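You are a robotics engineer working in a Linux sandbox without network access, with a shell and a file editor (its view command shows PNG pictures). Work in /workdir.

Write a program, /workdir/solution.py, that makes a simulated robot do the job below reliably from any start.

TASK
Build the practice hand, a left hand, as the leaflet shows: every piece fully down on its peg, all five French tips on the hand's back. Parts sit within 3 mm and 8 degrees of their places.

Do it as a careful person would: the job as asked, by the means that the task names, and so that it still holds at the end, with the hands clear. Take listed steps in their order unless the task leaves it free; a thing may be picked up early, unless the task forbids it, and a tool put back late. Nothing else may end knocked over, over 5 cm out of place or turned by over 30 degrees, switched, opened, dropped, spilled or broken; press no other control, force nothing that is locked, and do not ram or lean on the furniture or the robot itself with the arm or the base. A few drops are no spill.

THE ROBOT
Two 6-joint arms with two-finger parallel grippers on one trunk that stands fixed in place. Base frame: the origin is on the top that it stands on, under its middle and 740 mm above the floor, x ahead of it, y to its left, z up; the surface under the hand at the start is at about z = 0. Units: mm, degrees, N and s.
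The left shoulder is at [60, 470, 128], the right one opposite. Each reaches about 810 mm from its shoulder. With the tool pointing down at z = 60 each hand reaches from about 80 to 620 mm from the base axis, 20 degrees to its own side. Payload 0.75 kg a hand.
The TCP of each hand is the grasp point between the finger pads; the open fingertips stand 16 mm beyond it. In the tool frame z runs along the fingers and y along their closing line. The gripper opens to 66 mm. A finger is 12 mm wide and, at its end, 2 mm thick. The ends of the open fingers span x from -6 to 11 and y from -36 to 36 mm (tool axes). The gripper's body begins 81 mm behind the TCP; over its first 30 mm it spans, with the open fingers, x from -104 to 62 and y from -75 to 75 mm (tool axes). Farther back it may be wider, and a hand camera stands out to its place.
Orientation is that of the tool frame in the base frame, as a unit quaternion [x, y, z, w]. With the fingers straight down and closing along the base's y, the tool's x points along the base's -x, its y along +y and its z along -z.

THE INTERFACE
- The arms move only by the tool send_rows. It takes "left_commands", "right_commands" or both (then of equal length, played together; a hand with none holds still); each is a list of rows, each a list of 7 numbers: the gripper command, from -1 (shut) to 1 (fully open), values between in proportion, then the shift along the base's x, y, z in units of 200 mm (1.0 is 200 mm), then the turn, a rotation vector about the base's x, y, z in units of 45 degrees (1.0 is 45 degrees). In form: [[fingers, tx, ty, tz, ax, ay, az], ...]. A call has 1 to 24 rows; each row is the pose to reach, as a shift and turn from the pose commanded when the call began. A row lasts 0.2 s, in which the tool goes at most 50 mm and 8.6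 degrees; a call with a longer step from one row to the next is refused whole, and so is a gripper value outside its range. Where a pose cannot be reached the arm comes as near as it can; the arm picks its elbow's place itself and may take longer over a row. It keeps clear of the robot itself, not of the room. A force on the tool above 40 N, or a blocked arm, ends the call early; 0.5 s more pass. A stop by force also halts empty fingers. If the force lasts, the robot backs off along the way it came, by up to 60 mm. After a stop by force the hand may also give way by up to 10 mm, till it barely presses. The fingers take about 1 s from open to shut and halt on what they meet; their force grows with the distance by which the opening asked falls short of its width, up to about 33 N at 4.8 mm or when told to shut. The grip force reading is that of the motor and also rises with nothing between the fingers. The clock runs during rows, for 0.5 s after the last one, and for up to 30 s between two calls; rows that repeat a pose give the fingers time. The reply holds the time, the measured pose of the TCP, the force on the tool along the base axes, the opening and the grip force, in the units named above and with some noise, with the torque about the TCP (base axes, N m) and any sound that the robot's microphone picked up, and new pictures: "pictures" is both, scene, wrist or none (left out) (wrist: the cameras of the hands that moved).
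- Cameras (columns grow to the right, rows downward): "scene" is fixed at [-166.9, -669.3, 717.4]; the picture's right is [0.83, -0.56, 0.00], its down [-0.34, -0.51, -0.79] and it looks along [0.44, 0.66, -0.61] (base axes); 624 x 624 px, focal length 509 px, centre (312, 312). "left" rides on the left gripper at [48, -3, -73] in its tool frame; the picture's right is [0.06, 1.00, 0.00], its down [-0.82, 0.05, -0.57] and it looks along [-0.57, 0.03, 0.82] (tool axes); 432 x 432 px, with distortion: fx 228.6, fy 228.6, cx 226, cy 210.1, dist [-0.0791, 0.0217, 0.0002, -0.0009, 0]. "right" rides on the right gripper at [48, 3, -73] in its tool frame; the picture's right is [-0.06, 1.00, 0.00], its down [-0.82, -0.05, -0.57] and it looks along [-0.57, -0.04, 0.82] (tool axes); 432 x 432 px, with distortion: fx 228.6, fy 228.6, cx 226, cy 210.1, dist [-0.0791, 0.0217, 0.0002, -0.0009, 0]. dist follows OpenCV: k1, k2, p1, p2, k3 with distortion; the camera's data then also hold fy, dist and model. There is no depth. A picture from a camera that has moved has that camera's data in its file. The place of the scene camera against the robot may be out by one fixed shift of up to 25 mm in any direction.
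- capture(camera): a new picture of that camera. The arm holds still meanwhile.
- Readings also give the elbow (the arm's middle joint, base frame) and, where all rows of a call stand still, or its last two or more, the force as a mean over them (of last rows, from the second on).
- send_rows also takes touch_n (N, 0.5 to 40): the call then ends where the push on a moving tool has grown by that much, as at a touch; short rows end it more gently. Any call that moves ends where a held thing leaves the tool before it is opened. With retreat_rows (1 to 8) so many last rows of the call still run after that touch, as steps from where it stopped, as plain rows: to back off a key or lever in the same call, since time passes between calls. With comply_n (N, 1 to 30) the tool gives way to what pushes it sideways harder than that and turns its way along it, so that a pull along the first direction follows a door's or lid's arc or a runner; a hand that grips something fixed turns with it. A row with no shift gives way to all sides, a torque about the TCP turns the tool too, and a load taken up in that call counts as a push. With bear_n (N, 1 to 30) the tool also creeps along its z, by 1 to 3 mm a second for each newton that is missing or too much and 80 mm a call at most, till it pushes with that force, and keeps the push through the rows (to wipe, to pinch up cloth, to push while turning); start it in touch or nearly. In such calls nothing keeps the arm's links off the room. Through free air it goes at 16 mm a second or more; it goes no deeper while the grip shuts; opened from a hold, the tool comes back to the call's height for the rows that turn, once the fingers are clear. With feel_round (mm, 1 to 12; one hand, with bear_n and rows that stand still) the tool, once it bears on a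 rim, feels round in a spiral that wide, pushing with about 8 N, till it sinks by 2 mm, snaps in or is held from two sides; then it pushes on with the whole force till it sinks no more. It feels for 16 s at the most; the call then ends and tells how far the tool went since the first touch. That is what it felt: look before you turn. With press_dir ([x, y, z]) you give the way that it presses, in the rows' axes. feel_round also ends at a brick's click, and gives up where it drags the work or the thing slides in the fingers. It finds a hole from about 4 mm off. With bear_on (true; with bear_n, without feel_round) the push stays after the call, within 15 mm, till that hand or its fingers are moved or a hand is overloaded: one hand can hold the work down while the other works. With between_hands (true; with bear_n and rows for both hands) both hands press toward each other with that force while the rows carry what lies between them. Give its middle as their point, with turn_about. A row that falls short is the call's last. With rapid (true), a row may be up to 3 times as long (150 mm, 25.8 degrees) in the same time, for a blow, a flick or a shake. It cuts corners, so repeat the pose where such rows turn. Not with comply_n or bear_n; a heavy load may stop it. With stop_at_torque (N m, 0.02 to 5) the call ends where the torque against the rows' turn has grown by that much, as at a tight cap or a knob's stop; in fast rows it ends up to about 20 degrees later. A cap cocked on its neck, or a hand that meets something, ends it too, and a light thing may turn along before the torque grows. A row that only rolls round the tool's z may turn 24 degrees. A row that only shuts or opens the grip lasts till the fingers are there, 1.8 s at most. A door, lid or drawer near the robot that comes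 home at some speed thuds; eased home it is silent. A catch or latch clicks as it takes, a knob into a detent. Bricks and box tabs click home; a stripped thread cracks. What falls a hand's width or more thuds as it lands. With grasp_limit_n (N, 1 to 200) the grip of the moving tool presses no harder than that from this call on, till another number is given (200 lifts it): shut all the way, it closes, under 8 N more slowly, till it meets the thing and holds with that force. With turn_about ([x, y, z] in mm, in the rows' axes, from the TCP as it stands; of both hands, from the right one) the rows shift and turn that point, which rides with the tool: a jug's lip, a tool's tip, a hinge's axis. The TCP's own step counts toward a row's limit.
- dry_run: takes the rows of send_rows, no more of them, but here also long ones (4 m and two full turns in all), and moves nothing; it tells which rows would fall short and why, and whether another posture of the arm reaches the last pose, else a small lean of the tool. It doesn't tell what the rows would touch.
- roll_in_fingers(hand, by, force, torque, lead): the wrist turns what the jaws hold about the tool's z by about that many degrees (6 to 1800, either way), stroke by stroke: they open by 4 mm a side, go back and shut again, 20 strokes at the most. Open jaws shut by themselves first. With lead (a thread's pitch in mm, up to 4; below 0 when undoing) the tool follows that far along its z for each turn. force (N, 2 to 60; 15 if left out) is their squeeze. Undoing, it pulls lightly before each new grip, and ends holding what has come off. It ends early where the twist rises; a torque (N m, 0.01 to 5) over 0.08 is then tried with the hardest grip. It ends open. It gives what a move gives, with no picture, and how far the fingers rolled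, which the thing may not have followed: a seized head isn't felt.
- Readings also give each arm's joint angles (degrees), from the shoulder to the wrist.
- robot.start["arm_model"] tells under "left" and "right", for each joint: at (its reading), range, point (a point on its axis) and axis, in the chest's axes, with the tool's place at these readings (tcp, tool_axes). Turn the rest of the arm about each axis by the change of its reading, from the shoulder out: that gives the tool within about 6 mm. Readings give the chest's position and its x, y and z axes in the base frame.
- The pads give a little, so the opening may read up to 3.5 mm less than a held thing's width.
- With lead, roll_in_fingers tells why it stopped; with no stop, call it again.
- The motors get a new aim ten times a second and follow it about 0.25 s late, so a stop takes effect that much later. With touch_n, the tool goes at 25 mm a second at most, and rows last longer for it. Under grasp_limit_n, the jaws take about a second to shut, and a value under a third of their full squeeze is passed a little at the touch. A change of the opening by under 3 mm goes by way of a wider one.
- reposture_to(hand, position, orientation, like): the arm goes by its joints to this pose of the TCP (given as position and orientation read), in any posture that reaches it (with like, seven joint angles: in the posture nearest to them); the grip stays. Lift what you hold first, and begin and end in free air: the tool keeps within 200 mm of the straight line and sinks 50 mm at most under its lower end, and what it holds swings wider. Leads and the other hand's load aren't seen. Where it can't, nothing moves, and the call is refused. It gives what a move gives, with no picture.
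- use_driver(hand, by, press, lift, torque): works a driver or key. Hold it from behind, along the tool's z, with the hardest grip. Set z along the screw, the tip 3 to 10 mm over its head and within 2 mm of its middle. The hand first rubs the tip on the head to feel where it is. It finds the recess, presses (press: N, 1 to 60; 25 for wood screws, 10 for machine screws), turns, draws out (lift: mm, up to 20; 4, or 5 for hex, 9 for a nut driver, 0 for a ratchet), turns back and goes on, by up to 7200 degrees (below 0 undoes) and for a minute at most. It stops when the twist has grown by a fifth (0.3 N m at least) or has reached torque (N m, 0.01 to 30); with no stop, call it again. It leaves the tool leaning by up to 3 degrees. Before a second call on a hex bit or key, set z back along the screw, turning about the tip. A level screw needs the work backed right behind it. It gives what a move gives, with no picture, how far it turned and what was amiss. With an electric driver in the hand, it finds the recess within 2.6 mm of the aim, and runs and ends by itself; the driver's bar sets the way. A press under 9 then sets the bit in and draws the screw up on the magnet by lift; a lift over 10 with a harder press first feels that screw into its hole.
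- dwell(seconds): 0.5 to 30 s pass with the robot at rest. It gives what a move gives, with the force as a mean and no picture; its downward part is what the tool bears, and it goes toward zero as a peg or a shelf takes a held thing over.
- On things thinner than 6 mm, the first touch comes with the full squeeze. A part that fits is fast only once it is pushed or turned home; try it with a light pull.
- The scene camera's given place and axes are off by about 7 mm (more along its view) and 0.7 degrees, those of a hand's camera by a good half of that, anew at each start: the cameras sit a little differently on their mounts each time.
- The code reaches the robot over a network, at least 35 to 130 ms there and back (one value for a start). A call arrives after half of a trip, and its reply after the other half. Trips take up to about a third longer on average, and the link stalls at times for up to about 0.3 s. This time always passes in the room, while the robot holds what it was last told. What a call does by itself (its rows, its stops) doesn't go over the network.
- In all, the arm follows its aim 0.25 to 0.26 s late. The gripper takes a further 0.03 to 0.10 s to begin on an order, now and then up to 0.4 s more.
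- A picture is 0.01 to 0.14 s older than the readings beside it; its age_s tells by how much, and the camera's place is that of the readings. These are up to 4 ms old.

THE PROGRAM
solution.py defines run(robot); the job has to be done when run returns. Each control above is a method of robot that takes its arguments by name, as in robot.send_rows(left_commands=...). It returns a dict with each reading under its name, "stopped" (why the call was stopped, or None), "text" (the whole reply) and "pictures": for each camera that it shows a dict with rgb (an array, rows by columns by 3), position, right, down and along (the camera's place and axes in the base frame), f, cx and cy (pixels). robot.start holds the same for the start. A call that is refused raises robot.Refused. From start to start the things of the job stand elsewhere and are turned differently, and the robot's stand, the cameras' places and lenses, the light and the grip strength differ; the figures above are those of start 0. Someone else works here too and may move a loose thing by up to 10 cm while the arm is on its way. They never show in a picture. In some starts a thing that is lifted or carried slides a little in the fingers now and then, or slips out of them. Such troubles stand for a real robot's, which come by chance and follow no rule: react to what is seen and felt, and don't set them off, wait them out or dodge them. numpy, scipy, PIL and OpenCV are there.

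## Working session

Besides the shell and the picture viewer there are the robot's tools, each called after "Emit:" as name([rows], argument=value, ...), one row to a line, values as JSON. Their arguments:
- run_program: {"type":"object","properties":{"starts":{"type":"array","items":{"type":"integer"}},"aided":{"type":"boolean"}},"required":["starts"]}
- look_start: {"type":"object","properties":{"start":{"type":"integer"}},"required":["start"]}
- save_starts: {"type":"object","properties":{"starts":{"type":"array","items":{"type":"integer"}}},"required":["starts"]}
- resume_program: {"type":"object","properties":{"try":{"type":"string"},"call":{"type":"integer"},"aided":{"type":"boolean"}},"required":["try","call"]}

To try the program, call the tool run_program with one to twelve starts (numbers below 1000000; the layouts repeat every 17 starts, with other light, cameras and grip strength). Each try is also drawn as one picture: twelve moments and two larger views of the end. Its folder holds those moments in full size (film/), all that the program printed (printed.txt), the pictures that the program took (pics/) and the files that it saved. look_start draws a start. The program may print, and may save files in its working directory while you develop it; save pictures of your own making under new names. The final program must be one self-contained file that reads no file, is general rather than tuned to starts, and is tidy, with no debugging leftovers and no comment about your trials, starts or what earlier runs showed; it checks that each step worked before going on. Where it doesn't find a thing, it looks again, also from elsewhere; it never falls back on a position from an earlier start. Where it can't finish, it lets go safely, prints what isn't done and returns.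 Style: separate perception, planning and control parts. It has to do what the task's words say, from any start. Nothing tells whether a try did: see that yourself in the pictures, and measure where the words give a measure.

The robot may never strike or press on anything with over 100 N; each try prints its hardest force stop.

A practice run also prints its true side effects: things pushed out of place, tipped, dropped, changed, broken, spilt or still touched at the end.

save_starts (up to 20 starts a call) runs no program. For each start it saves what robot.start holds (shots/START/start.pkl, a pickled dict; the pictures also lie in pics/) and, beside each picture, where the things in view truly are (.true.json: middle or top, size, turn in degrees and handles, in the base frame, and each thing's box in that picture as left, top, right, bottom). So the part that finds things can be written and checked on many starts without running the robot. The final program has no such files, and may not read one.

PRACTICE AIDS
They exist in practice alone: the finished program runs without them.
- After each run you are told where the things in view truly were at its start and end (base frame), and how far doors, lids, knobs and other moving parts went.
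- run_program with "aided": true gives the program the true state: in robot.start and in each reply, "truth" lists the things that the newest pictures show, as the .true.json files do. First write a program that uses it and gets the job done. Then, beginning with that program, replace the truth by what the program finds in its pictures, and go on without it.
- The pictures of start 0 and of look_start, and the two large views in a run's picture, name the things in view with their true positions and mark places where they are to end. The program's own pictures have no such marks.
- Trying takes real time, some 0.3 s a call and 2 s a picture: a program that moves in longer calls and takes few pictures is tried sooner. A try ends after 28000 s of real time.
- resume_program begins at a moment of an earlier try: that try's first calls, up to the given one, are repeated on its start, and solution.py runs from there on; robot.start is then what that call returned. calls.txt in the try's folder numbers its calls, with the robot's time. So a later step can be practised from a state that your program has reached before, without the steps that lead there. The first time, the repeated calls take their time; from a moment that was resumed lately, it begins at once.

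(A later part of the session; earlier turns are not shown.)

```bash
cd /workdir && cat src/m_moves.py src/n_scout.py
```

```text
class Lost(Trouble):
    """A piece is not where it was believed to be."""


class Shaken(Trouble):
    """The pieces on the stand are not as they were believed to be."""


class Worker:
    """One arm that finds its way round the room and handles pieces."""

    def __init__(self, robot, world, hand):
        self.world, self.hand, self.tool, self.arm = world, hand, world.tools[hand], Arm(robot, world, hand)
        self.home = joints_for(hand, shift(270, -420 * SIDE[hand], 290) @ facing(0, 0))

    @property
    def held(self):
        return next((thing for thing in self.world.things if thing.parent is self.tool), None)

    def grips(self):
        return self.held is not None and self.arm.opening > 2.5

    def load(self):
        return Shell([(HULLS[self.held.kind], self.held.local)]) if self.held else None

    def expect(self, stopped):
        if stopped:
            raise Trouble(f"the {self.hand} arm was stopped: {stopped}")

    def travel(self, joints, opening=None, space=None, patient=False):
        """Goes there, and sets the jaws, if there is a free way."""
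        arm, space, load = self.arm, space or Space(self.world, self.hand), self.load()
        opening = arm.asked if opening is None else opening
        early = opening <= arm.asked or space.room(arm.joints, opening) > 8
        if abs(joints - arm.joints).max() > 2.5 * DEG:
            widest = max(arm.opening, opening * early)
            path = Router(space, arm.joints, joints, widest, load).path(patient)
            if path is None:
                return False
            arm.asked = opening if early else arm.asked
            self.expect(arm.follow(space.paced(arm.joints, path, widest, load)))
            if abs(joints - arm.joints).max() > 4 * DEG:
                log("    short", ((joints - arm.joints) / DEG).round(), (joints / DEG).round(), arm.reply["text"][:300])  #dbg
                raise Trouble(f"the {self.hand} arm fell short")
        if arm.asked != opening:
            arm.fingers(opening)
        return True

    def go(self, joints, opening=None):
        if not in_range(joints) or not self.travel(joints, opening, patient=True):
            log("    no way", (self.arm.joints / DEG).round(), (joints / DEG).round(), [round(Space(self.world, self.hand).room(q, self.arm.asked, self.load())) for q in (self.arm.joints, joints)])  #dbg
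            raise Trouble(f"the {self.hand} arm finds no way")

    def park(self):
        self.go(self.home)

    def face(self, target, distance, wish, lowest=0.0, room=15.0):
        """Goes to where the camera sees a point, if it can."""
        space = Space(self.world, self.hand)
        postures = list(itertools.islice(viewpoints(self.world, space, np.array(target), distance, wish, lowest, room), 3))
        return any(self.travel(joints, OPEN, space) for joints in postures) or any(self.travel(joints, OPEN, space, True) for joints in postures[:1])

    def line_up(self, approach, height):
        """Turns the tool till the approach will end square to its goal."""
        space = Space(self.world, self.hand, parked=True)
        for _ in range(2):
            log(f"    askew {approach.askew() / DEG:.1f}", tw(approach.offset()), level=2)  #dbg
            if approach.askew() > 12 * DEG:
                self.go(approach.entry(height))
            elif approach.askew() > 1.8 * DEG:
                self.expect(self.arm.follow([approach.entry(height)], pace=12))
        if space.room(approach.end(), self.arm.opening) < -1.5:
            raise Trouble(f"the {self.held.kind} sits badly in the jaws")

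    def views(self, helper=None):
        """New views from this hand and from the helper's."""
        views = [worker.arm.look() for worker in (self, helper) if worker]
        self.world.forget_views()
        if self.held and not self.grips():
            raise Lost(f"the {self.held.kind} has slipped out of the jaws")
        return views

    def observe(self, piece, stages, helper=None):
        """Looks and corrects the belief. Returns the views."""
        views = self.views(helper)
        self.world.check(views, stages)
        keep(views)  #dbg
        log("      seen", *[f"{agreement([view], piece):.2f}" for view in views], level=2)  #dbg
        return views

    def take(self, piece, transfer):
        """Grips a loose piece and lifts it."""
        grasp, grip = transfer.grasp, shift(*PAD) @ turn(0, np.pi)
        planned = transfer.start.pose @ grasp.pose @ grip
        spot = carry(grasp.pose, PAD)
        approach = Approach(self.arm, lambda: grip, lambda: make_pose(planned[:3, :3], carry(piece.pose, spot)))
        approach.keep_clear(Space(self.world, self.hand, [piece]), transfer.openings[0], (BACK, 24, 13))
        self.go(approach.entry(BACK), transfer.openings[0])
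        piece.loosen(spread(1, 0, 0, 1))
        for stages, height, tolerance, slack in ((MEDIUM, 12, 2, 4), (FINE, 0, 1, 1.5)):
            if agreement(self.observe(piece, stages), piece) < 0.35:
                raise Lost(f"the {piece.kind} is no longer there")
            approach.close_in(height, tolerance, slack)
        log("    grasp", tw(approach.offset()))  #dbg
        if np.linalg.norm(approach.offset()[:3]) > 3:
            raise Trouble(f"the jaws did not get round the {piece.kind}")
        self.arm.fingers(0)
        log(f"    width {self.arm.opening} of {grasp.width:.1f}")  #dbg
        if not max(-7, 2.5 - grasp.width) < self.arm.opening - grasp.width < 4:
            raise Lost(f"the jaws did not close on the {piece.kind}")
        piece.put(self.tool, inverse(self.tool.pose) @ piece.pose, spread(1, 1, 2, 4), shift(*spot))
        self.observe(piece, FINE)
        down, gripped = self.tool.pose, piece.local
        self.expect(self.arm.glide(shift(z=25) @ down))
        self.check_hold()
        log("    hold", tw(twist_of(inverse(shift(*PAD)) @ piece.local @ grasp.pose @ shift(*PAD))))  #dbg
        if not stands(transfer.start.pose) and gap_between(gripped, piece.local)[1] > 10 * DEG:
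            self.arm.glide(down, pace=6, touch_n=15)
            self.arm.fingers(transfer.openings[0])
            piece.put(None, transfer.start.pose, spread(3, 0.5, 1, 5))
            raise Trouble(f"the {piece.kind} hangs too heavily on this grasp")

    def check_hold(self, helper=None):
        """Measures anew how the piece sits in the jaws."""
        views = self.views(helper)
        score = refit_held(self.world, views, self.held)
        keep(views)  #dbg
        if score < 0.3:
            raise Lost(f"the {self.held.kind} is not seen in the jaws")

    def lift_off(self, station):
        """Raises the held piece if it is at or just over a station."""
        x, y, z = (inverse(station.above) @ self.held.pose)[:3, 3]
        if station.seat and np.hypot(x, y) < 20 and z < 0:
            with contextlib.suppress(Trouble):
                self.arm.glide(shift(*-z * station.pose[:3, 2]) @ self.tool.pose, pace=6)

    def back_off(self):
        """Draws the jaws straight back, unless that would bring the arm up against something."""
        space, back = Space(self.world, self.hand), self.tool.pose @ shift(z=-BACK)
        here, there = (space.room(joints, self.arm.opening) for joints in (self.arm.joints, self.tool.readings_for(back)))
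        if there > min(here, 0) - 3:
            self.expect(self.arm.glide(back))

    def put_down(self, transfer, sure=True):
        """Sets the held piece on a free spot. Unless sure of the hold, it goes by feel."""
        piece, station = self.held, transfer.end
        level = inverse(station.pose) @ shift(*carry(station.pose, MIDDLES[piece.kind]))
        approach = Approach(self.arm, lambda: piece.local @ level, lambda: station.pose @ level)
        approach.keep_clear(Space(self.world, self.hand), self.arm.opening, (25, 15, 8))
        self.go(approach.entry(25))
        if sure:
            self.check_hold()
            self.line_up(approach, 25)
        approach.close_in(3, 2.5)
        approach.press(4)
        log("    down", tw(approach.offset()))  #dbg
        pose = shift(*approach.offset()[:2]) @ station.pose
        self.arm.fingers(transfer.openings[1])
        piece.put(None, pose, spread(2, 0.3, 0.5, 4))
        self.back_off()

    def shove(self, transfer):
        """Pushes a piece along the floor with shut jaws."""
        start, end = (station.pose @ transfer.grasp.pose for station in (transfer.start, transfer.end))
        self.go(self.tool.readings_for(start @ shift(z=-BACK)), 0)
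        if not self.arm.glide(start, pace=6, touch_n=17):
            self.arm.glide(end, pace=6, touch_n=17)
            self.arm.glide(blend(self.tool.pose, start, 0.15))
        self.back_off()


class Fitting:
    """Pushes a held piece down on its peg, while the other arm's camera watches from the side."""
    AIMS = [(0, 0)] * 5 + [(0.9, 0), (-0.9, 0), (0, 0.9), (0, -0.9), (0, 0)]

    def __init__(self, worker, other, seat, transfer):
        self.world, self.worker, self.other, self.seat, self.transfer = worker.world, worker, other, seat, transfer
        self.piece, self.aim, self.helper, self.ways = worker.held, (0, 0), None, []
        self.place = seat.place @ turn(2, np.pi * (gap_between(seat.pose, transfer.end.pose)[1] > 90 * DEG))
        self.approach = Approach(worker.arm, lambda: self.piece.local, self.goal)

    def goal(self):
        """On the peg, and as little twisted against the stand as the peg's play allows."""
        pose = self.seat.parent.pose @ self.place
        return pose @ shift(*self.aim) @ turn(2, -np.clip(self.seat.twist(pose), -2 * DEG, 2 * DEG))

    def place_on_seat(self):
        return (inverse(self.seat.pose) @ self.piece.pose)[:3, 3]

    def look(self, doubt, rattle):
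        """Looks from both sides, allowing for so much movement of the piece and of those on the stand."""
        self.piece.loosen(doubt)
        self.world.rattle(rattle)
        views = self.worker.observe(self.piece, MEDIUM if rattle > 0.2 else FINE, self.helper)
        log("    seen ", tw(twist_of(inverse(self.seat.parent.pose @ self.place) @ self.piece.pose)), f"{agreement(views, self.seat.parent):.2f}", level=2)  #dbg
        return views

    def look_at_peg(self, doubt, rattle):
        """The same, while the piece hovers. Makes sure of the one below it, and tells how well the piece was seen."""
        views = self.look(doubt, rattle)
        for stages in (MEDIUM, COARSE):
            if agreement(views, self.seat.parent) < 0.35:
                self.world.stand.loosen(spread(2, 0, 0, 3))
                self.world.rattle(1.0)
                self.world.check(views, stages)
                log("    refit", f"{agreement(views, self.seat.parent):.2f}")  #dbg
        if agreement(views, self.seat.parent) < 0.2:
            raise Shaken(f"the {self.seat.below.name} is not seen in its place")
        return agreement(views, self.piece)

    def post_helper(self):
        """Brings the other camera to where it sees the peg across this one's line of sight, and not as before."""
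        world, mouth = self.world, carry(self.seat.pose, (0, 0, self.seat.depth + 4))
        across = unit(np.cross(mouth - world.cameras[self.worker.hand].pose[:3, 3], (0, 0, 1)))
        clear = unhidden(world, mouth, [self.piece, self.seat.parent], 70 * DEG, self.worker.hand, mouth - self.piece.pose[:3, 3])

        def wish(way):
            return clear(way) + 4 * max(0, 0.6 - abs(way @ across)) + 4 * sameness(way, self.ways)
        if any(self.other.face(mouth, distance, wish, 60, 25) for distance in (190, 240)):
            self.helper = self.other
            self.ways.append(unit(mouth - world.cameras[self.other.hand].pose[:3, 3]))
            log("    helper", self.ways[-1].round(2), f"{self.ways[-1] @ across:.2f}", level=2)  #dbg

    def arrive(self):
        worker, seat, approach, high = self.worker, self.seat, self.approach, self.seat.depth + 27
        approach.keep_clear(Space(self.world, worker.hand), worker.arm.opening, (high, high - 8, high - 15))
        if seat.rise > high + 1:
            worker.go(worker.tool.readings_for(self.transfer.end.above @ inverse(self.piece.local)))
            worker.check_hold()
            worker.expect(worker.arm.glide(worker.tool.pose_at(approach.entry(high)), touch_n=20))
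        else:
            worker.go(approach.entry(high))
        self.post_helper()
        self.world.rattle(0.3)
        worker.check_hold(self.helper)
        worker.line_up(approach, high)
        approach.close_in(seat.depth + 12, 1.5, 4)
        if self.look_at_peg(spread(0.3, 0.3, 1, 1), 0.15) < 0.45:
            worker.check_hold(self.helper)

    def try_on(self):
        """Centres the piece over the peg and presses. Tells whether it went well on."""
        approach, depth = self.approach, self.seat.depth
        if approach.askew() > 2.2 * DEG:
            approach.close_in(depth + 10, 3, 4)
            self.worker.line_up(approach, depth + 12)
        approach.close_in(depth + 4, 1.0, 2.5)
        self.look_at_peg(spread(0.2, 0.2, 0.5, 0.5), 0.15)
        approach.close_in(depth + 2.5, 0.7, 2)
        log("    gate ", tw(approach.offset()), bool(self.helper))  #dbg
        for force in (6, 8, 12, 16):
            approach.press(force)
            x, y, z = approach.offset()[:3]
            log("    felt ", tw(approach.offset()), bool(approach.arm.reply["stopped"]))  #dbg
            if z < 1.2 or abs(z - depth) < 1.3 and (force > 6 or np.hypot(x, y) > 1):
                break
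        self.look(spread(0.5, 1.5, 2, 2), 0.6)
        x, y, z = self.place_on_seat()
        if z < 0.5 * depth or z < 2 and np.hypot(x, y) < 1.3:
            return True
        approach.inch((0, 0, depth + 6 - z), 30)
        self.world.rattle(0.4)
        return False

    def release(self):
        """Lets go. A piece that then does not sit square and fully down is gripped again and set right."""
        worker, piece, seat = self.worker, self.piece, self.seat
        for again in (True, True, False):
            worker.arm.fingers(self.transfer.openings[1])
            before = twist_of(inverse(seat.parent.pose @ self.place) @ piece.pose)
            piece.put(seat.parent, self.place, spread(0.5 if seat.depth else 1.5, 2, 1.2, 3))
            self.world.belief.mean[piece.slot] = before * (0.5, 0.5, 0.5, 0, 0, 0.5)
            views = self.look(np.zeros(6), 0.4)
            log("    left ", tw(twist_of(inverse(self.place) @ piece.local)), f"{agreement(views, piece):.2f} {seat.twist(piece.pose) / DEG:.1f}")  #dbg
            (x, y, z), twist = self.place_on_seat(), seat.twist(piece.pose)
            if z < 1.5 and np.hypot(x, y) < 2 and abs(twist) < 4.5 * DEG or not again:
                break
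            worker.arm.fingers(0)
            piece.put(worker.tool, inverse(worker.tool.pose) @ piece.pose, spread(0.5, 0.5, 1, 2))
            if abs(twist) > 3 * DEG:
                worker.expect(worker.arm.glide(piece.pose @ turn(2, -twist) @ inverse(piece.local)))
            self.approach.press(16)
        worker.back_off()
        if agreement(self.look(spread(0.2, 0.5, 0.5, 1), 0.3), piece) < 0.3:
            raise Lost(f"the {piece.kind} did not stay on")

    def carry_out(self):
        self.arrive()
        for n, self.aim in enumerate(self.AIMS):
            if n % 4 == 3:
                self.post_helper()
            if self.try_on():
                return self.release()
        raise Trouble(f"the {self.piece.kind} does not go on")


SURVEY = (((100, 270), 90, 8), ((-150, 270), 150, 14), ((-150, 90), 130, 24), ((-130, -20), 60, 30), ((0, 110), 90, 5),
          ((60, -10), 90, 30), ((170, 120), 20, 28), ((180, 300), 20, 26), ((40, 400), -30, 14), ((-70, 400), 60, 6),
          ((-20, 200), 80, 30))


class Scout:
    """Moves the cameras about to find the pieces."""

    def __init__(self, robot, world, workers):
        self.robot, self.world, self.workers, self.sweeps = robot, world, workers, 0

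    def alone(self, hand):
        """The worker of one hand, once the other has gone out of its way."""
        own, other = self.workers[hand], self.workers[OTHER[hand]]
        if not other.travel(other.home):
            own.travel(own.home)
            other.park()
        return own

    def sweep(self, veer=0.0):
        """Takes pictures of the whole table with both hands."""
        for hand, ((x, y), azimuth, lean) in itertools.product(HANDS, SURVEY):
            place = carry(self.world.board.pose, (x, -SIDE[hand] * y, 10))
            with contextlib.suppress(Trouble):
                if self.alone(hand).face(place, 300, toward(veer + SIDE[hand] * azimuth * DEG, lean * DEG), 165):
                    self.workers[hand].arm.look()

    def survey(self):
        """Finds the board, fits the cameras to it and finds everything else."""
        world = self.world
        find_board(world, world.view("scene", self.robot.start["pictures"]["scene"]))
        world.forget_views()
        for worker in sorted(self.workers.values(), key=lambda worker: -abs(worker.tool.pose[1, 3])):
            with contextlib.suppress(Trouble):
                worker.travel(worker.home)
        world.view("scene", self.robot.capture(camera="scene")["pictures"]["scene"])
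        self.sweep()
        for name, camera in world.cameras.items():
            world.balance[name][:] = white_balance([view.picture.image for view in world.views if view.camera is camera])
        world.check(world.views, COARSE)
        self.list_things()

    def list_things(self):
        world = self.world
        world.leaflet = find_leaflet(world, [Sight(world, view) for view in world.views])
        sights = [Sight(world, view) for view in world.views]
        world.clutter = cloth_balls(world, sights)
        add_new(world, sights)
        world.forget_views()

    def look_round(self, place, distance, count, without=()):
        """Views of a place from different sides."""
        world, ways, clear = self.world, [], unhidden(self.world, place, without, 38 * DEG)
        tallest = max([50] + [carry(piece.pose, CORNERS[piece.kind])[:, 2].max() for piece in world.loose()])
        for hand in sorted(HANDS, key=lambda hand: np.linalg.norm((SHOULDER[hand] - place)[:2]) + 1000 * (place[1] * SIDE[hand] > 120)):
            while len(ways) < count:
                worker = self.alone(hand)
                if not worker.face(place, distance + tallest - 50, lambda way: clear(way) + 5 * sameness(way, ways), tallest + 25):
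                    break
                ways.append(unit(place - worker.arm.look().pose[:3, 3]))
        return world.views

    def take_stock(self, place, reach):
        """Brings the list of loose pieces near a place in line with the views. Returns those that are new."""
        world, views = self.world, self.world.views
        world.check(views, MEDIUM)
        sights = [Sight(world, view) for view in views]
        drop_missing(world, sights)
        added = add_new(world, sights, views, place, reach) if views else []
        world.check(views, FINE)
        keep(views)  #dbg
        world.forget_views()
        return added

    def inspect(self, piece):
        """Looks closely at a loose piece. Returns what is found in its place, if anything."""
        place = piece.middle
        self.look_round(place, 180, 2, [piece])
        self.world.remove(piece)
        near = [found for found in self.take_stock(place, 125) if np.linalg.norm(found.middle - place) < 25]
        for found in near:
            found.inspected, found.under_way, found.failures = True, piece.under_way, piece.failures
        return near[0] if near else None

    def search(self, place):
        """Looks for a piece that went astray near a place."""
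        place = np.r_[place[:2], 10]
        self.look_round(place, 300, 3)
        return self.take_stock(place, 220)

    def look_at_hand(self, stand):
        """Views of the practice hand from the robot's side and from both ends."""
        for hand in HANDS:
            worker = self.alone(hand)
            for azimuth, lean in ((15, 60), (65, 50)):
                if worker.face(carry(stand.pose, (0, 0, 150)), 260, toward(SIDE[hand] * azimuth * DEG, lean * DEG), 100, 25):
                    worker.arm.look()
        views = self.world.views
        self.world.forget_views()
        return views

    def search_everywhere(self):
        """Looks over the whole table again, from other sides."""
        self.sweeps += 1
        self.sweep(self.sweeps * 70 * DEG)
        self.world.check(self.world.views, MEDIUM)
        sights = [Sight(self.world, view) for view in self.world.views]
        drop_missing(self.world, sights)
        add_new(self.world, sights)
        self.world.forget_views()
```

```bash
cd /workdir && cat src/f_finding.py src/e_world.py
```

```text
# ============================================================================= perception: finding


def floor_places(view, height, stride):
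    """Every few pixels: where the ray meets a level plane, and what the colour is like."""
    picture, pose = view.picture, view.pose
    line = np.arange(-1.1, 1.1, stride * picture.pixel)
    xy = np.stack(np.meshgrid(line, line), -1)
    like, rays = likeness(picture.colours(xy)), np.dstack([xy, np.ones(xy.shape[:2])]) @ pose[:3, :3].T
    keep = picture.shows(xy) & (rays[..., 2] < -0.2)
    return pose[:3, 3] + rays[keep] * (height - pose[2, 3]) / rays[keep][:, 2:], like[keep]


def find_board(world, view):
    """Adds the board and the stand where the scene camera shows them."""
    places, like = floor_places(view, BOARD_TOP, 3)
    near = (abs(places[:, 0] - 300) < 450) & (abs(places[:, 1]) < 600)
    places, votes, half = places[near], (like[:, TEAL] - 0.7 * like[:, GREY])[near], np.array(BOARD_SIZE) / 2
    best = (-np.inf, None)
    for yaw in np.arange(-12, 13, 2) * DEG:
        local = carry(turn(2, -yaw), places)
        xs, ys = np.arange(120, 440, 4.0), np.arange(-180, 200, 4.0)
        sums = (abs(local[:, 0] - xs[:, None]) < half[0]) * votes @ (abs(local[:, 1] - ys[:, None]) < half[1]).T
        i, j = np.unravel_index(sums.argmax(), sums.shape)
        best = max(best, (sums[i, j], turn(2, yaw) @ shift(xs[i], ys[j])), key=lambda entry: entry[0])
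    world.board = world.add("board", None, best[1], spread(40, 0, 0, 3))
    world.stand = world.add("stand", world.board, shift(60, 0, BOARD_TOP) @ turn(2, -90 * DEG), spread(8, 0, 0, 4))
    world.fit([view], [world.board], MEDIUM)


class Sight:
    """A view whose place is settled, to be laid flat on the floor. What known things cover counts for nothing."""
    MASK, SPAN = 560, 1.2

    def __init__(self, world, view):
        self.picture, self.pose, self.board = view.picture, view.pose, world.board.pose
        self.open = np.ones((self.MASK, self.MASK), np.uint8)
        if world.leaflet is not None:
            self.cover(self.open, [LEAFLET], inverse(self.pose) @ world.leaflet, 7)
        self.cover(self.open, MAST, inverse(self.pose), 3)
        for key, (solids, pose) in world.arrange(view)[0].items():
            if isinstance(key, tuple):
                self.cover(self.open, solids, pose, 5)
        self.leave_out([thing for thing in world.things if thing.parent])

    def leave_out(self, things):
        self.free = self.open.copy()
        for thing in things:
            if thing.kind != "board":
                self.cover(self.free, thing.solids, inverse(self.pose) @ thing.pose, 5)

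    def cover(self, mask, solids, pose, border):
        for solid in solids:
            points = carry(pose, solid.points)
            front, behind = points[points[:, 2] > 10], points[points[:, 2] <= 10]
            if len(front):
                share = (front[:, None, 2:] - 10) / (front[:, None, 2:] - behind[:, 2:])
                points = np.vstack([front, (front[:, None] + share * (behind - front[:, None])).reshape(-1, 3)])
                ring = cv2.convexHull(np.int32(self.cells(points[:, :2] / points[:, 2:]).round()))
                cv2.fillConvexPoly(mask, ring, 0)
                cv2.polylines(mask, [ring], True, 0, border)

    def cells(self, xy):
        return np.float32((xy / self.SPAN + 1) * self.MASK / 2)

    def colours(self, points):
        """For a two-dimensional array of points: the colours, and whether they are seen."""
        seen = carry(inverse(self.pose), points)
        xy = seen[..., :2] / np.maximum(seen[..., 2:], 1)
        return self.picture.colours(xy), cv2.remap(self.free, self.cells(xy), None, cv2.INTER_NEAREST) & self.picture.shows(xy)

    def sample(self, points):
        """What the colours at these points are like; all zero where they are not seen."""
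        colours, seen = self.colours(points)
        return likeness(colours) * seen[..., None]

    def worth(self, place):
        """How much it tells of what is at a place."""
        patch = place + box((-12, 0, 12), (-12, 0, 12), (4, 28))
        sharpness = 1 / np.linalg.norm(place - self.pose[:3, 3]) / self.picture.pixel
        return np.mean(self.sample(patch[None]).max(2) > 0) ** 4 * min(sharpness, 1.3) ** 2

    def support(self, kind, pose):
        """Of a piece supposed here: the share that has a piece's colours, and the share that is in view."""
        like = self.sample(carry(pose, CORES[kind])[None])[0]
        own, floor = like[:, [SKIN, GOLD, PINK]].sum(), like[:, [TEAL, GREY]].sum()
        return own / (own + floor + 1e-6), (own + floor) / len(like)

    def way(self, place):
        return unit(place - self.pose[:3, 3])


def find_leaflet(world, sights):
    """The pose of the leaflet's foot, behind the board, from the black shapes that are printed on it."""
    rings = [np.vstack([oval(a * size, b * size + more, 0, y, z, 2, 16)[:, [2, 0, 1]] for y, z, a, b in LEAFLET_BLOTS])
             for size, more in ((0.8, 0), (1.15, 4))]
    poses = [world.board.pose @ shift(x, y) for x in range(163, 212, 8) for y in range(-140, 141, 4)]
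    scores = np.zeros(len(poses))
    for sight in sights:
        (dark, seen), (light, also) = (sight.colours(np.array([carry(pose @ SHEET, ring) for pose in poses])) for ring in rings)
        scores += (np.log((light.mean(2) + 20) / (dark.mean(2) + 20)) * seen * also).sum(1)
    return poses[scores.argmax()]


def best_sights(sights, place, count=4):
    """The sights that tell most of a place, from different sides, each with its worth."""
    rest, chosen = [(sight, sight.worth(place)) for sight in sights], []
    while rest and len(chosen) < count:
        rest.sort(key=lambda entry: entry[1] * min([0.6] + [np.linalg.norm(entry[0].way(place) - s.way(place)) for s, _ in chosen]))
        chosen.append(rest.pop())
    return [(sight, worth) for sight, worth in chosen if worth > 0.25 * chosen[0][1]]


def level_grid(middle, half, step):
    """Points of a level square or rectangle; the first index runs along y."""
    xs, ys = (middle[n] + step * np.arange(-int(half[n] / step), int(half[n] / step) + 1) for n in (0, 1))
    return np.stack([*np.meshgrid(xs, ys), np.full((len(ys), len(xs)), middle[2])], -1)


def patches(world, sights, stuffs, least_area, step=3.0):
    """Points of each patch of the table where most sights show these stuffs, the largest patch first."""
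    grid = level_grid((270, 0, 0), (390, 560), step)
    grid[..., 2] = floor_under(sights[0].board, grid) + 6
    pro, contra = np.zeros((2, *grid.shape[:2]))
    for sight in sights:
        like = sight.sample(grid) * (np.linalg.norm(grid - sight.pose[:3, 3], axis=2) * sight.picture.pixel < 2.4)[..., None]
        pro += like[..., stuffs].sum(2) > 0.6
        contra += like[..., TEAL] + like[..., GREY] > 0.8
    found = np.uint8((pro > 0) & (pro >= 1.5 * contra) & world.open_table(grid))
    count, labels = cv2.connectedComponents(cv2.morphologyEx(found, cv2.MORPH_CLOSE, np.ones((3, 3), np.uint8)))
    groups = [grid[(labels == n) & (found > 0)] for n in range(1, count)]
    return sorted((group for group in groups if len(group) * step ** 2 >= least_area), key=len, reverse=True)


@functools.lru_cache(None)
def resting(kind, roll):
    """A piece's pose on the floor with its middle over the origin: standing, or lying on the side that the roll gives."""
    poses = [np.eye(4)] if roll is None else [turn(1, pitch * DEG) @ turn(2, roll * DEG) for pitch in range(80, 101)]
    heights = [carry(pose, MIDDLES[kind])[2] - carry(pose, CORNERS[kind])[:, 2].min() for pose in poses]
    pose = poses[np.argmin(heights)]
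    return shift(*(0, 0, min(heights)) - carry(pose, MIDDLES[kind])) @ pose


class Guess:
    """A piece at a place on the floor. Roll and yaw are in degrees."""

    def __init__(self, kind, roll, yaw, place, score=0.0):
        self.kind, self.roll, self.yaw, self.place, self.score = kind, roll, yaw, place, score

    @property
    def pose(self):
        return shift(*self.place) @ turn(2, self.yaw * DEG) @ resting(self.kind, self.roll)


class Matcher:
    """Slides the shadows of pieces over sights laid flat, to find what explains their colours best."""

    def __init__(self, sights, place, half, step):
        self.grid, self.step, self.layers = level_grid(place, (half, half), step), step, []
        board = floor_under(sights[0][0].board, self.grid) > 0
        for sight, worth in sights:
            skin, plain, pink, gold, _, teal, _, _ = np.moveaxis(sight.sample(self.grid), -1, 0)
            floor = teal + plain * ~board
            gains = (skin + 0.5 * pink + 0.3 * gold - floor, plain * board - teal, pink + 0.6 * skin - floor, gold + 0.2 * skin - floor)
            self.layers.append((sight.pose[:3, 3], np.float32(gains) * np.float32(worth * abs(sight.way(place)[2]) * step ** 2)))

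    def match(self, guess, reach):
        """The guess at its best place within reach."""
        margin, pose, corner = int(reach / self.step), guess.pose, self.grid[0, 0]
        solids = [(carry(pose, solid.points), carry(pose, solid.middle), solid.stuff) for solid in SHAPES[guess.kind]]
        scores = np.zeros((2 * margin + 1, 2 * margin + 1), np.float32)
        for eye, gains in self.layers:
            solids.sort(key=lambda solid: -(solid[1] - eye) @ (solid[1] - eye))
            shadows = [((eye + (points - eye) * (eye[2] - corner[2]) / (eye[2] - points[:, 2:]) - corner)[:, :2] / self.step)
                       for points, _, _ in solids]
            low = np.clip(np.vstack(shadows).min(0).astype(int) - 1, margin, len(self.grid) - margin - 2)
            high = np.clip(np.vstack(shadows).max(0).astype(int) + 2, low + 1, len(self.grid) - margin)
            drawn = np.zeros((high - low)[::-1] * 3, np.uint8)
            for shadow, (_, _, stuff) in zip(shadows, solids):
                cv2.fillConvexPoly(drawn, cv2.convexHull(np.int32((shadow - low) * 3 + 1.5)), stuff + 1)
            for stuff in {solid[2] for solid in solids}:
                share = cv2.resize(np.float32(drawn == stuff + 1), tuple(high - low), interpolation=cv2.INTER_AREA)
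                window = gains[stuff, low[1] - margin:high[1] + margin, low[0] - margin:high[0] + margin]
                scores += cv2.matchTemplate(window, share, cv2.TM_CCORR)
        _, score, _, at = cv2.minMaxLoc(scores)
        return Guess(guess.kind, guess.roll, guess.yaw, guess.place + np.r_[np.subtract(at, margin), 0] * self.step, score)


def best_of(guesses):
    return max(guesses, key=lambda guess: guess.score)


def rough_guesses(sights, place, kinds, reach, step):
    """For each kind: the best guess that it stands, and the best that it lies either way round."""
    matcher, found = Matcher(sights, place, reach + 50 * step, step), []
    for kind in kinds:
        yaws = range(0, 180 if kind in EITHER_WAY else 360, 20 if step > 2 else 45)
        found.append(best_of(matcher.match(Guess(kind, None, yaw, place), reach) for yaw in yaws))
        for roll in {"cuff": (), "palm": (90, 270)}.get(kind, (90,)):
            lying = best_of(matcher.match(Guess(kind, roll, yaw, place), reach) for yaw in range(0, 360, 20))
            found += [lying, matcher.match(Guess(kind, roll, lying.yaw + 180, place), reach)]
    return found


def refined(sights, guess):
    big = HULLS[guess.kind].radius > 30
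    step, circle = 1.2 if big else 0.7, 180 if guess.kind in EITHER_WAY else 360
    guess.place[2] = floor_under(sights[0][0].board, guess.place, 2)
    matcher = Matcher(sights, guess.place, 110 * step, step)
    guess = matcher.match(guess, 9)
    if not big and guess.roll is None:
        guess = best_of(matcher.match(Guess(guess.kind, None, yaw, guess.place), 3) for yaw in range(0, circle, 20))
    guess = best_of(matcher.match(Guess(guess.kind, guess.roll, guess.yaw + more, guess.place), 3) for more in range(-12, 13, 4))
    if not big and guess.roll is not None:
        guess = best_of(matcher.match(Guess(guess.kind, roll, guess.yaw, guess.place), 3) for roll in range(0, circle, 30))
    return guess


def recognise(sights, place):
    """Guesses of what is at a place, the best first; sights come with their worth."""
    place = np.r_[place[:2], floor_under(sights[0][0].board, place)]
    big = [kind for kind in NEEDED if HULLS[kind].radius > 30]
    guesses = rough_guesses(sights, place, [kind for kind in NEEDED if kind not in big], 24, 1.5)
    guesses += rough_guesses(sights, place, big, 45, 3)
    guesses.sort(key=lambda guess: -guess.score)
    close = [guess for guess in guesses[:7] if guess.score > 0.72 * guesses[0].score]
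    return sorted((refined(sights, guess) for guess in close), key=lambda guess: -guess.score)


def agreement(views, thing):
    """How well a thing's outline lay on edges at the last fit; 0 if it was not in view."""
    seen = [view.edges[thing] for view in views if thing in view.edges]
    return np.average([edges.agreement() for edges in seen], weights=[len(edges.points) for edges in seen]) if seen else 0.0


def add_guess(world, guess):
    """Adds a piece that rests on the floor, or on the board's edge."""
    piece = world.add(guess.kind, None, guess.pose, np.zeros(6))
    edge = abs((abs(carry(inverse(world.board.pose), guess.place)[:2]) - np.array(BOARD_SIZE) / 2).max())
    askew = edge < HULLS[guess.kind].radius
    level = shift(*MIDDLES[guess.kind]) @ make_pose(guess.pose[:3, :3].T, 0)
    piece.loosen(spread(3, 2 if askew else 0.4, 5 if askew else 0.5, 12), level)
    if guess.roll is not None:
        piece.loosen(spread(0, 0, 2, 5 if guess.kind == "palm" else 20))
    return piece


def confirm(world, views, guesses):
    """Adds the guess whose colours and outline together match the views best."""
    belief, scores = world.belief, []
    before = belief.mean.copy(), belief.cov.copy()
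    for guess in guesses:
        piece = add_guess(world, guess)
        world.fit(views, [piece], MEDIUM)
        scores.append(guess.score * agreement(views, piece))
        log(f"    {guess.kind} {guess.roll} {guess.yaw} {guess.score:.0f} {agreement(views, piece):.2f}", level=2)  #dbg
        world.remove(piece)
        belief.mean[:], belief.cov[:] = before
    piece = add_guess(world, guesses[np.argmax(scores)])
    world.fit(views, [piece], MEDIUM)
    return piece


def refit_held(world, views, piece):
    """Fits a held piece anew, as it may have slid or swung between the jaws. Tells how well its outline was found."""
    belief, pad, anchor, tries = world.belief, shift(*PAD), piece.anchor, []
    piece.loosen(np.array([1.5, 0.2, 1.5, 1.5 * DEG, 4 * DEG, 1.5 * DEG]), inverse(piece.local) @ pad)
    before, down = (belief.mean.copy(), belief.cov.copy()), unit(-piece.parent.pose[2, :3] * (1, 0, 1))
    for slide, swing in ((0, 0), (4, 0), (8, 0), *((0, way * angle) for angle in (10, 20, 32, 45, 60, 75) for way in (-1, 1))):
        belief.mean[:], belief.cov[:] = before
        piece.anchor = shift(*slide * down) @ pad @ turn(1, swing * DEG) @ inverse(pad) @ anchor
        world.check(views, MEDIUM)
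        doubt = 0.06 * bool(tries) + 0.001 * abs(swing)
        tries.append((agreement(views, piece) - doubt, piece.anchor, belief.mean.copy(), belief.cov.copy()))
        if tries[0][0] > 0.5:
            break
    score, piece.anchor, belief.mean[:], belief.cov[:] = max(tries, key=lambda entry: entry[0])
    log("      held", *[f"{entry[0]:.2f}" for entry in tries], level=2)  #dbg
    if len(tries) > 1: world.fit(views, [piece], FINE[-1:])  #dbg
    return score


def drop_missing(world, sights):
    """Forgets the loose pieces whose places the sights show to be empty."""
    for piece in world.loose():
        shares = [share for sight in sights for share, seen in [sight.support(piece.kind, piece.pose)]
                  if seen > 0.7 and sight.worth(piece.middle * (1, 1, 0)) > 0.3]
        if shares and max(shares) < 0.4:
            log(f"  gone: {piece.kind} {piece.middle.round()} {np.round(shares, 2)}")  #dbg
            world.remove(piece)


def add_new(world, sights, views=None, around=None, reach=0.0):
    """Adds the pieces that the sights show and that are not yet known. Close views also judge their outlines."""
    added = []
    for sight in sights:
        sight.leave_out(world.things)
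    for patch in patches(world, sights, [SKIN, GOLD], 60) * 2:
        left = patch[sum(sight.sample(patch[None])[0][:, [SKIN, GOLD]].sum(1) for sight in sights) > 0.6]
        if len(left) < max(6, 0.3 * len(patch)) or reach and np.linalg.norm((left.mean(0) - around)[:2]) > reach:
            continue
        chosen = best_sights(sights, left.mean(0))
        guesses = recognise(chosen, left.mean(0)) if chosen and chosen[0][1] > 0.2 and len(world.things) < 30 else []
        if guesses and world.open_table(guesses[0].place) and np.median(
                [share * min(1, 2 * seen) for sight, _ in chosen for share, seen in [sight.support(guesses[0].kind, guesses[0].pose)]]) > 0.55:
            added.append(confirm(world, views, guesses[:5]) if views else add_guess(world, guesses[0]))
            for sight in sights:
                sight.leave_out(world.things)
    return added


def cloth_balls(world, sights):
    """Balls that cover any cloth on the table."""
    balls = [np.zeros((0, 4))]
    for patch in patches(world, sights, [PINK], 2500):
        points = thinned(patch, 14) * (1, 1, 0)
        inside = -Solid(np.vstack([points - (0, 0, 500), points + (0, 0, 500)])).distance(points)
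        balls.append(np.c_[points, np.minimum(14 + inside, 75)])
    return np.vstack(balls)


def shot_pose(shot):
    return make_pose(Rotation.from_matrix(np.c_[shot["right"], shot["down"], shot["along"]]).as_matrix(), shot["position"])


def read_pose(reply, hand):
    return make_pose(Rotation.from_quat(reply[hand + "_orientation"]).as_matrix(), reply[hand + "_position"])


def read_joints(reply, hand):
    return np.delete(reply[hand + "_joint angles"], 2) * DEG


COARSE = ((40, 16), (30, 10), (20, 6), (12, 3), (7, 1.5), (4, 0.8), (3, 0.5))
MEDIUM = ((12, 5), (8, 2.5), (5, 1.2), (3, 0.6), (2, 0.5))
FINE = ((5, 2), (3, 1), (2, 0.5), (2, 0.5))
FINGER_PLAY = spread(0.3, 0.25, 0.7, 2.5)
PLAYS = {"wrist piece": spread(0.3, 0.15, 0.25, 1.3), "palm": spread(0.3, 0.15, 0.25, 1.3), "cuff": spread(1.5, 0.4, 1, 3)}


class World:
    """What is believed of the robot and of the things, and how pictures correct it."""

    def __init__(self, start):
        self.belief = Belief()
        self.tools = {hand: Tool(self.belief, hand, read_joints(start, hand), start[hand + "_gripper_width"]) for hand in HANDS}
        self.cameras = {"scene": Frame(self.belief, None, shot_pose(start["pictures"]["scene"]), spread(17, 20, 0.7, 0.7))}
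        for hand in HANDS:
            mount = inverse(read_pose(start, hand)) @ shot_pose(start["pictures"][hand])
            self.cameras[hand] = Frame(self.belief, self.tools[hand], mount, spread(4, 5, 0.35, 0.35))
        self.balance = {name: white_balance([shot["rgb"]]) for name, shot in start["pictures"].items()}
        self.things, self.views, self.old_stances = [], [], []
        self.setbacks = {hand: [] for hand in HANDS}
        self.board = self.stand = self.leaflet = None
        self.clutter = np.zeros((0, 4))

    def add(self, kind, parent, pose, deviations):
        self.things.append(Thing(self.belief, kind, parent, pose, deviations))
        return self.things[-1]

    def remove(self, thing):
        self.things.remove(thing)
        self.belief.release(thing.slot)

    def loose(self):
        return [thing for thing in self.things if thing.kind in NEEDED and not thing.parent]

    def rattle(self, share):
        """Allows for the stand sliding, and the pieces on it moving by a share of their play."""
        self.stand.loosen(share * spread(0.3, 0, 0, 0.5))
        for thing in self.things:
            if thing.kind in NEEDED and isinstance(thing.parent, Thing):
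                thing.rattle(PLAYS.get(thing.kind, FINGER_PLAY), share)

    def open_table(self, points):
        """Whether points lie on the table, and not under the leaflet, on an arm's foot or on a cloth."""
        x, y, _ = np.moveaxis(carry(inverse(self.leaflet), points), -1, 0)
        free = (abs(x + 183) < 340) & (abs(points[..., 1]) < 530) & ~((x > 0) & (abs(y) < 220))
        for a, b, _, radius in [(*SHOULDER[hand], 105) for hand in HANDS] + list(self.clutter):
            free &= np.hypot(points[..., 0] - a, points[..., 1] - b) > radius
        return free

    def note(self, hand, joints, opening):
        """Takes in an arm's newest readings."""
        tool = self.tools[hand]
        self.old_stances.append(tool.moved(joints, opening))
        used = [stance for view in self.views for stance in view.stances.values()]
        for stance in [stance for stance in self.old_stances if stance not in used]:
            self.old_stances.remove(stance)
            self.belief.release(stance.slot)

    def view(self, name, shot):
        """Keeps a new picture until forget_views."""
        stances = {hand: tool.stance for hand, tool in self.tools.items()}
        self.views.append(View(Picture(shot, self.balance[name]), self.cameras[name], stances))
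        return self.views[-1]

    def forget_views(self):
        self.views = []

    def arrange(self, view):
        """Things and jaws in a view: solids and pose in the camera's axes, and that pose's twist for each unknown."""
        camera, camera_slopes = view.camera.locate(view.stances)
        back = inverse(camera)
        located = {thing: (thing.solids, *thing.locate(view.stances)) for thing in self.things}
        for hand, tool in self.tools.items():
            pose, slopes = tool.locate(view.stances)
            for side, solids in JAWS.items():
                located[hand, side] = solids, pose @ shift(y=side * view.stances[hand].opening / 2), slopes
        into_camera = adjoint(back)
        return ({key: (solids, back @ pose) for key, (solids, pose, _) in located.items()},
                {key: into_camera @ (slopes - camera_slopes) for key, (_, _, slopes) in located.items()})

    def check(self, views, stages):
        """Fits all things and jaws to the views."""
        self.fit(views, [*self.things, *itertools.product(HANDS, JAWS)], stages)

    def fit(self, views, wanted, stages):
        """Corrects the belief till the outlines of the wanted things lie on the edges in the views."""
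        def measure(stage):
            reach, slack = stage
            count = len(self.belief.mean)
            left, right, pull = [np.zeros((1, count))], [np.zeros((1, count))], np.zeros(count)
            for view in views:
                scene, slopes = self.arrange(view)
                view.edges = trace(view.picture, scene, wanted, reach)
                for key, edges in view.edges.items():
                    middle = edges.points.mean(0)
                    size = max(np.linalg.norm(edges.points - middle, axis=1).mean(), 5)
                    weight, push = blurred(*edges.equations(slack), shift(*middle), size, slack)
                    trust = soft(edges.agreement(2 * slack), 0.3, 0.06)
                    left.append(slopes[key])
                    right.append(trust * weight @ slopes[key])
                    pull += trust * push @ slopes[key]
            return np.vstack(left).T @ np.vstack(right), pull
        self.belief.settle(measure, stages)
```

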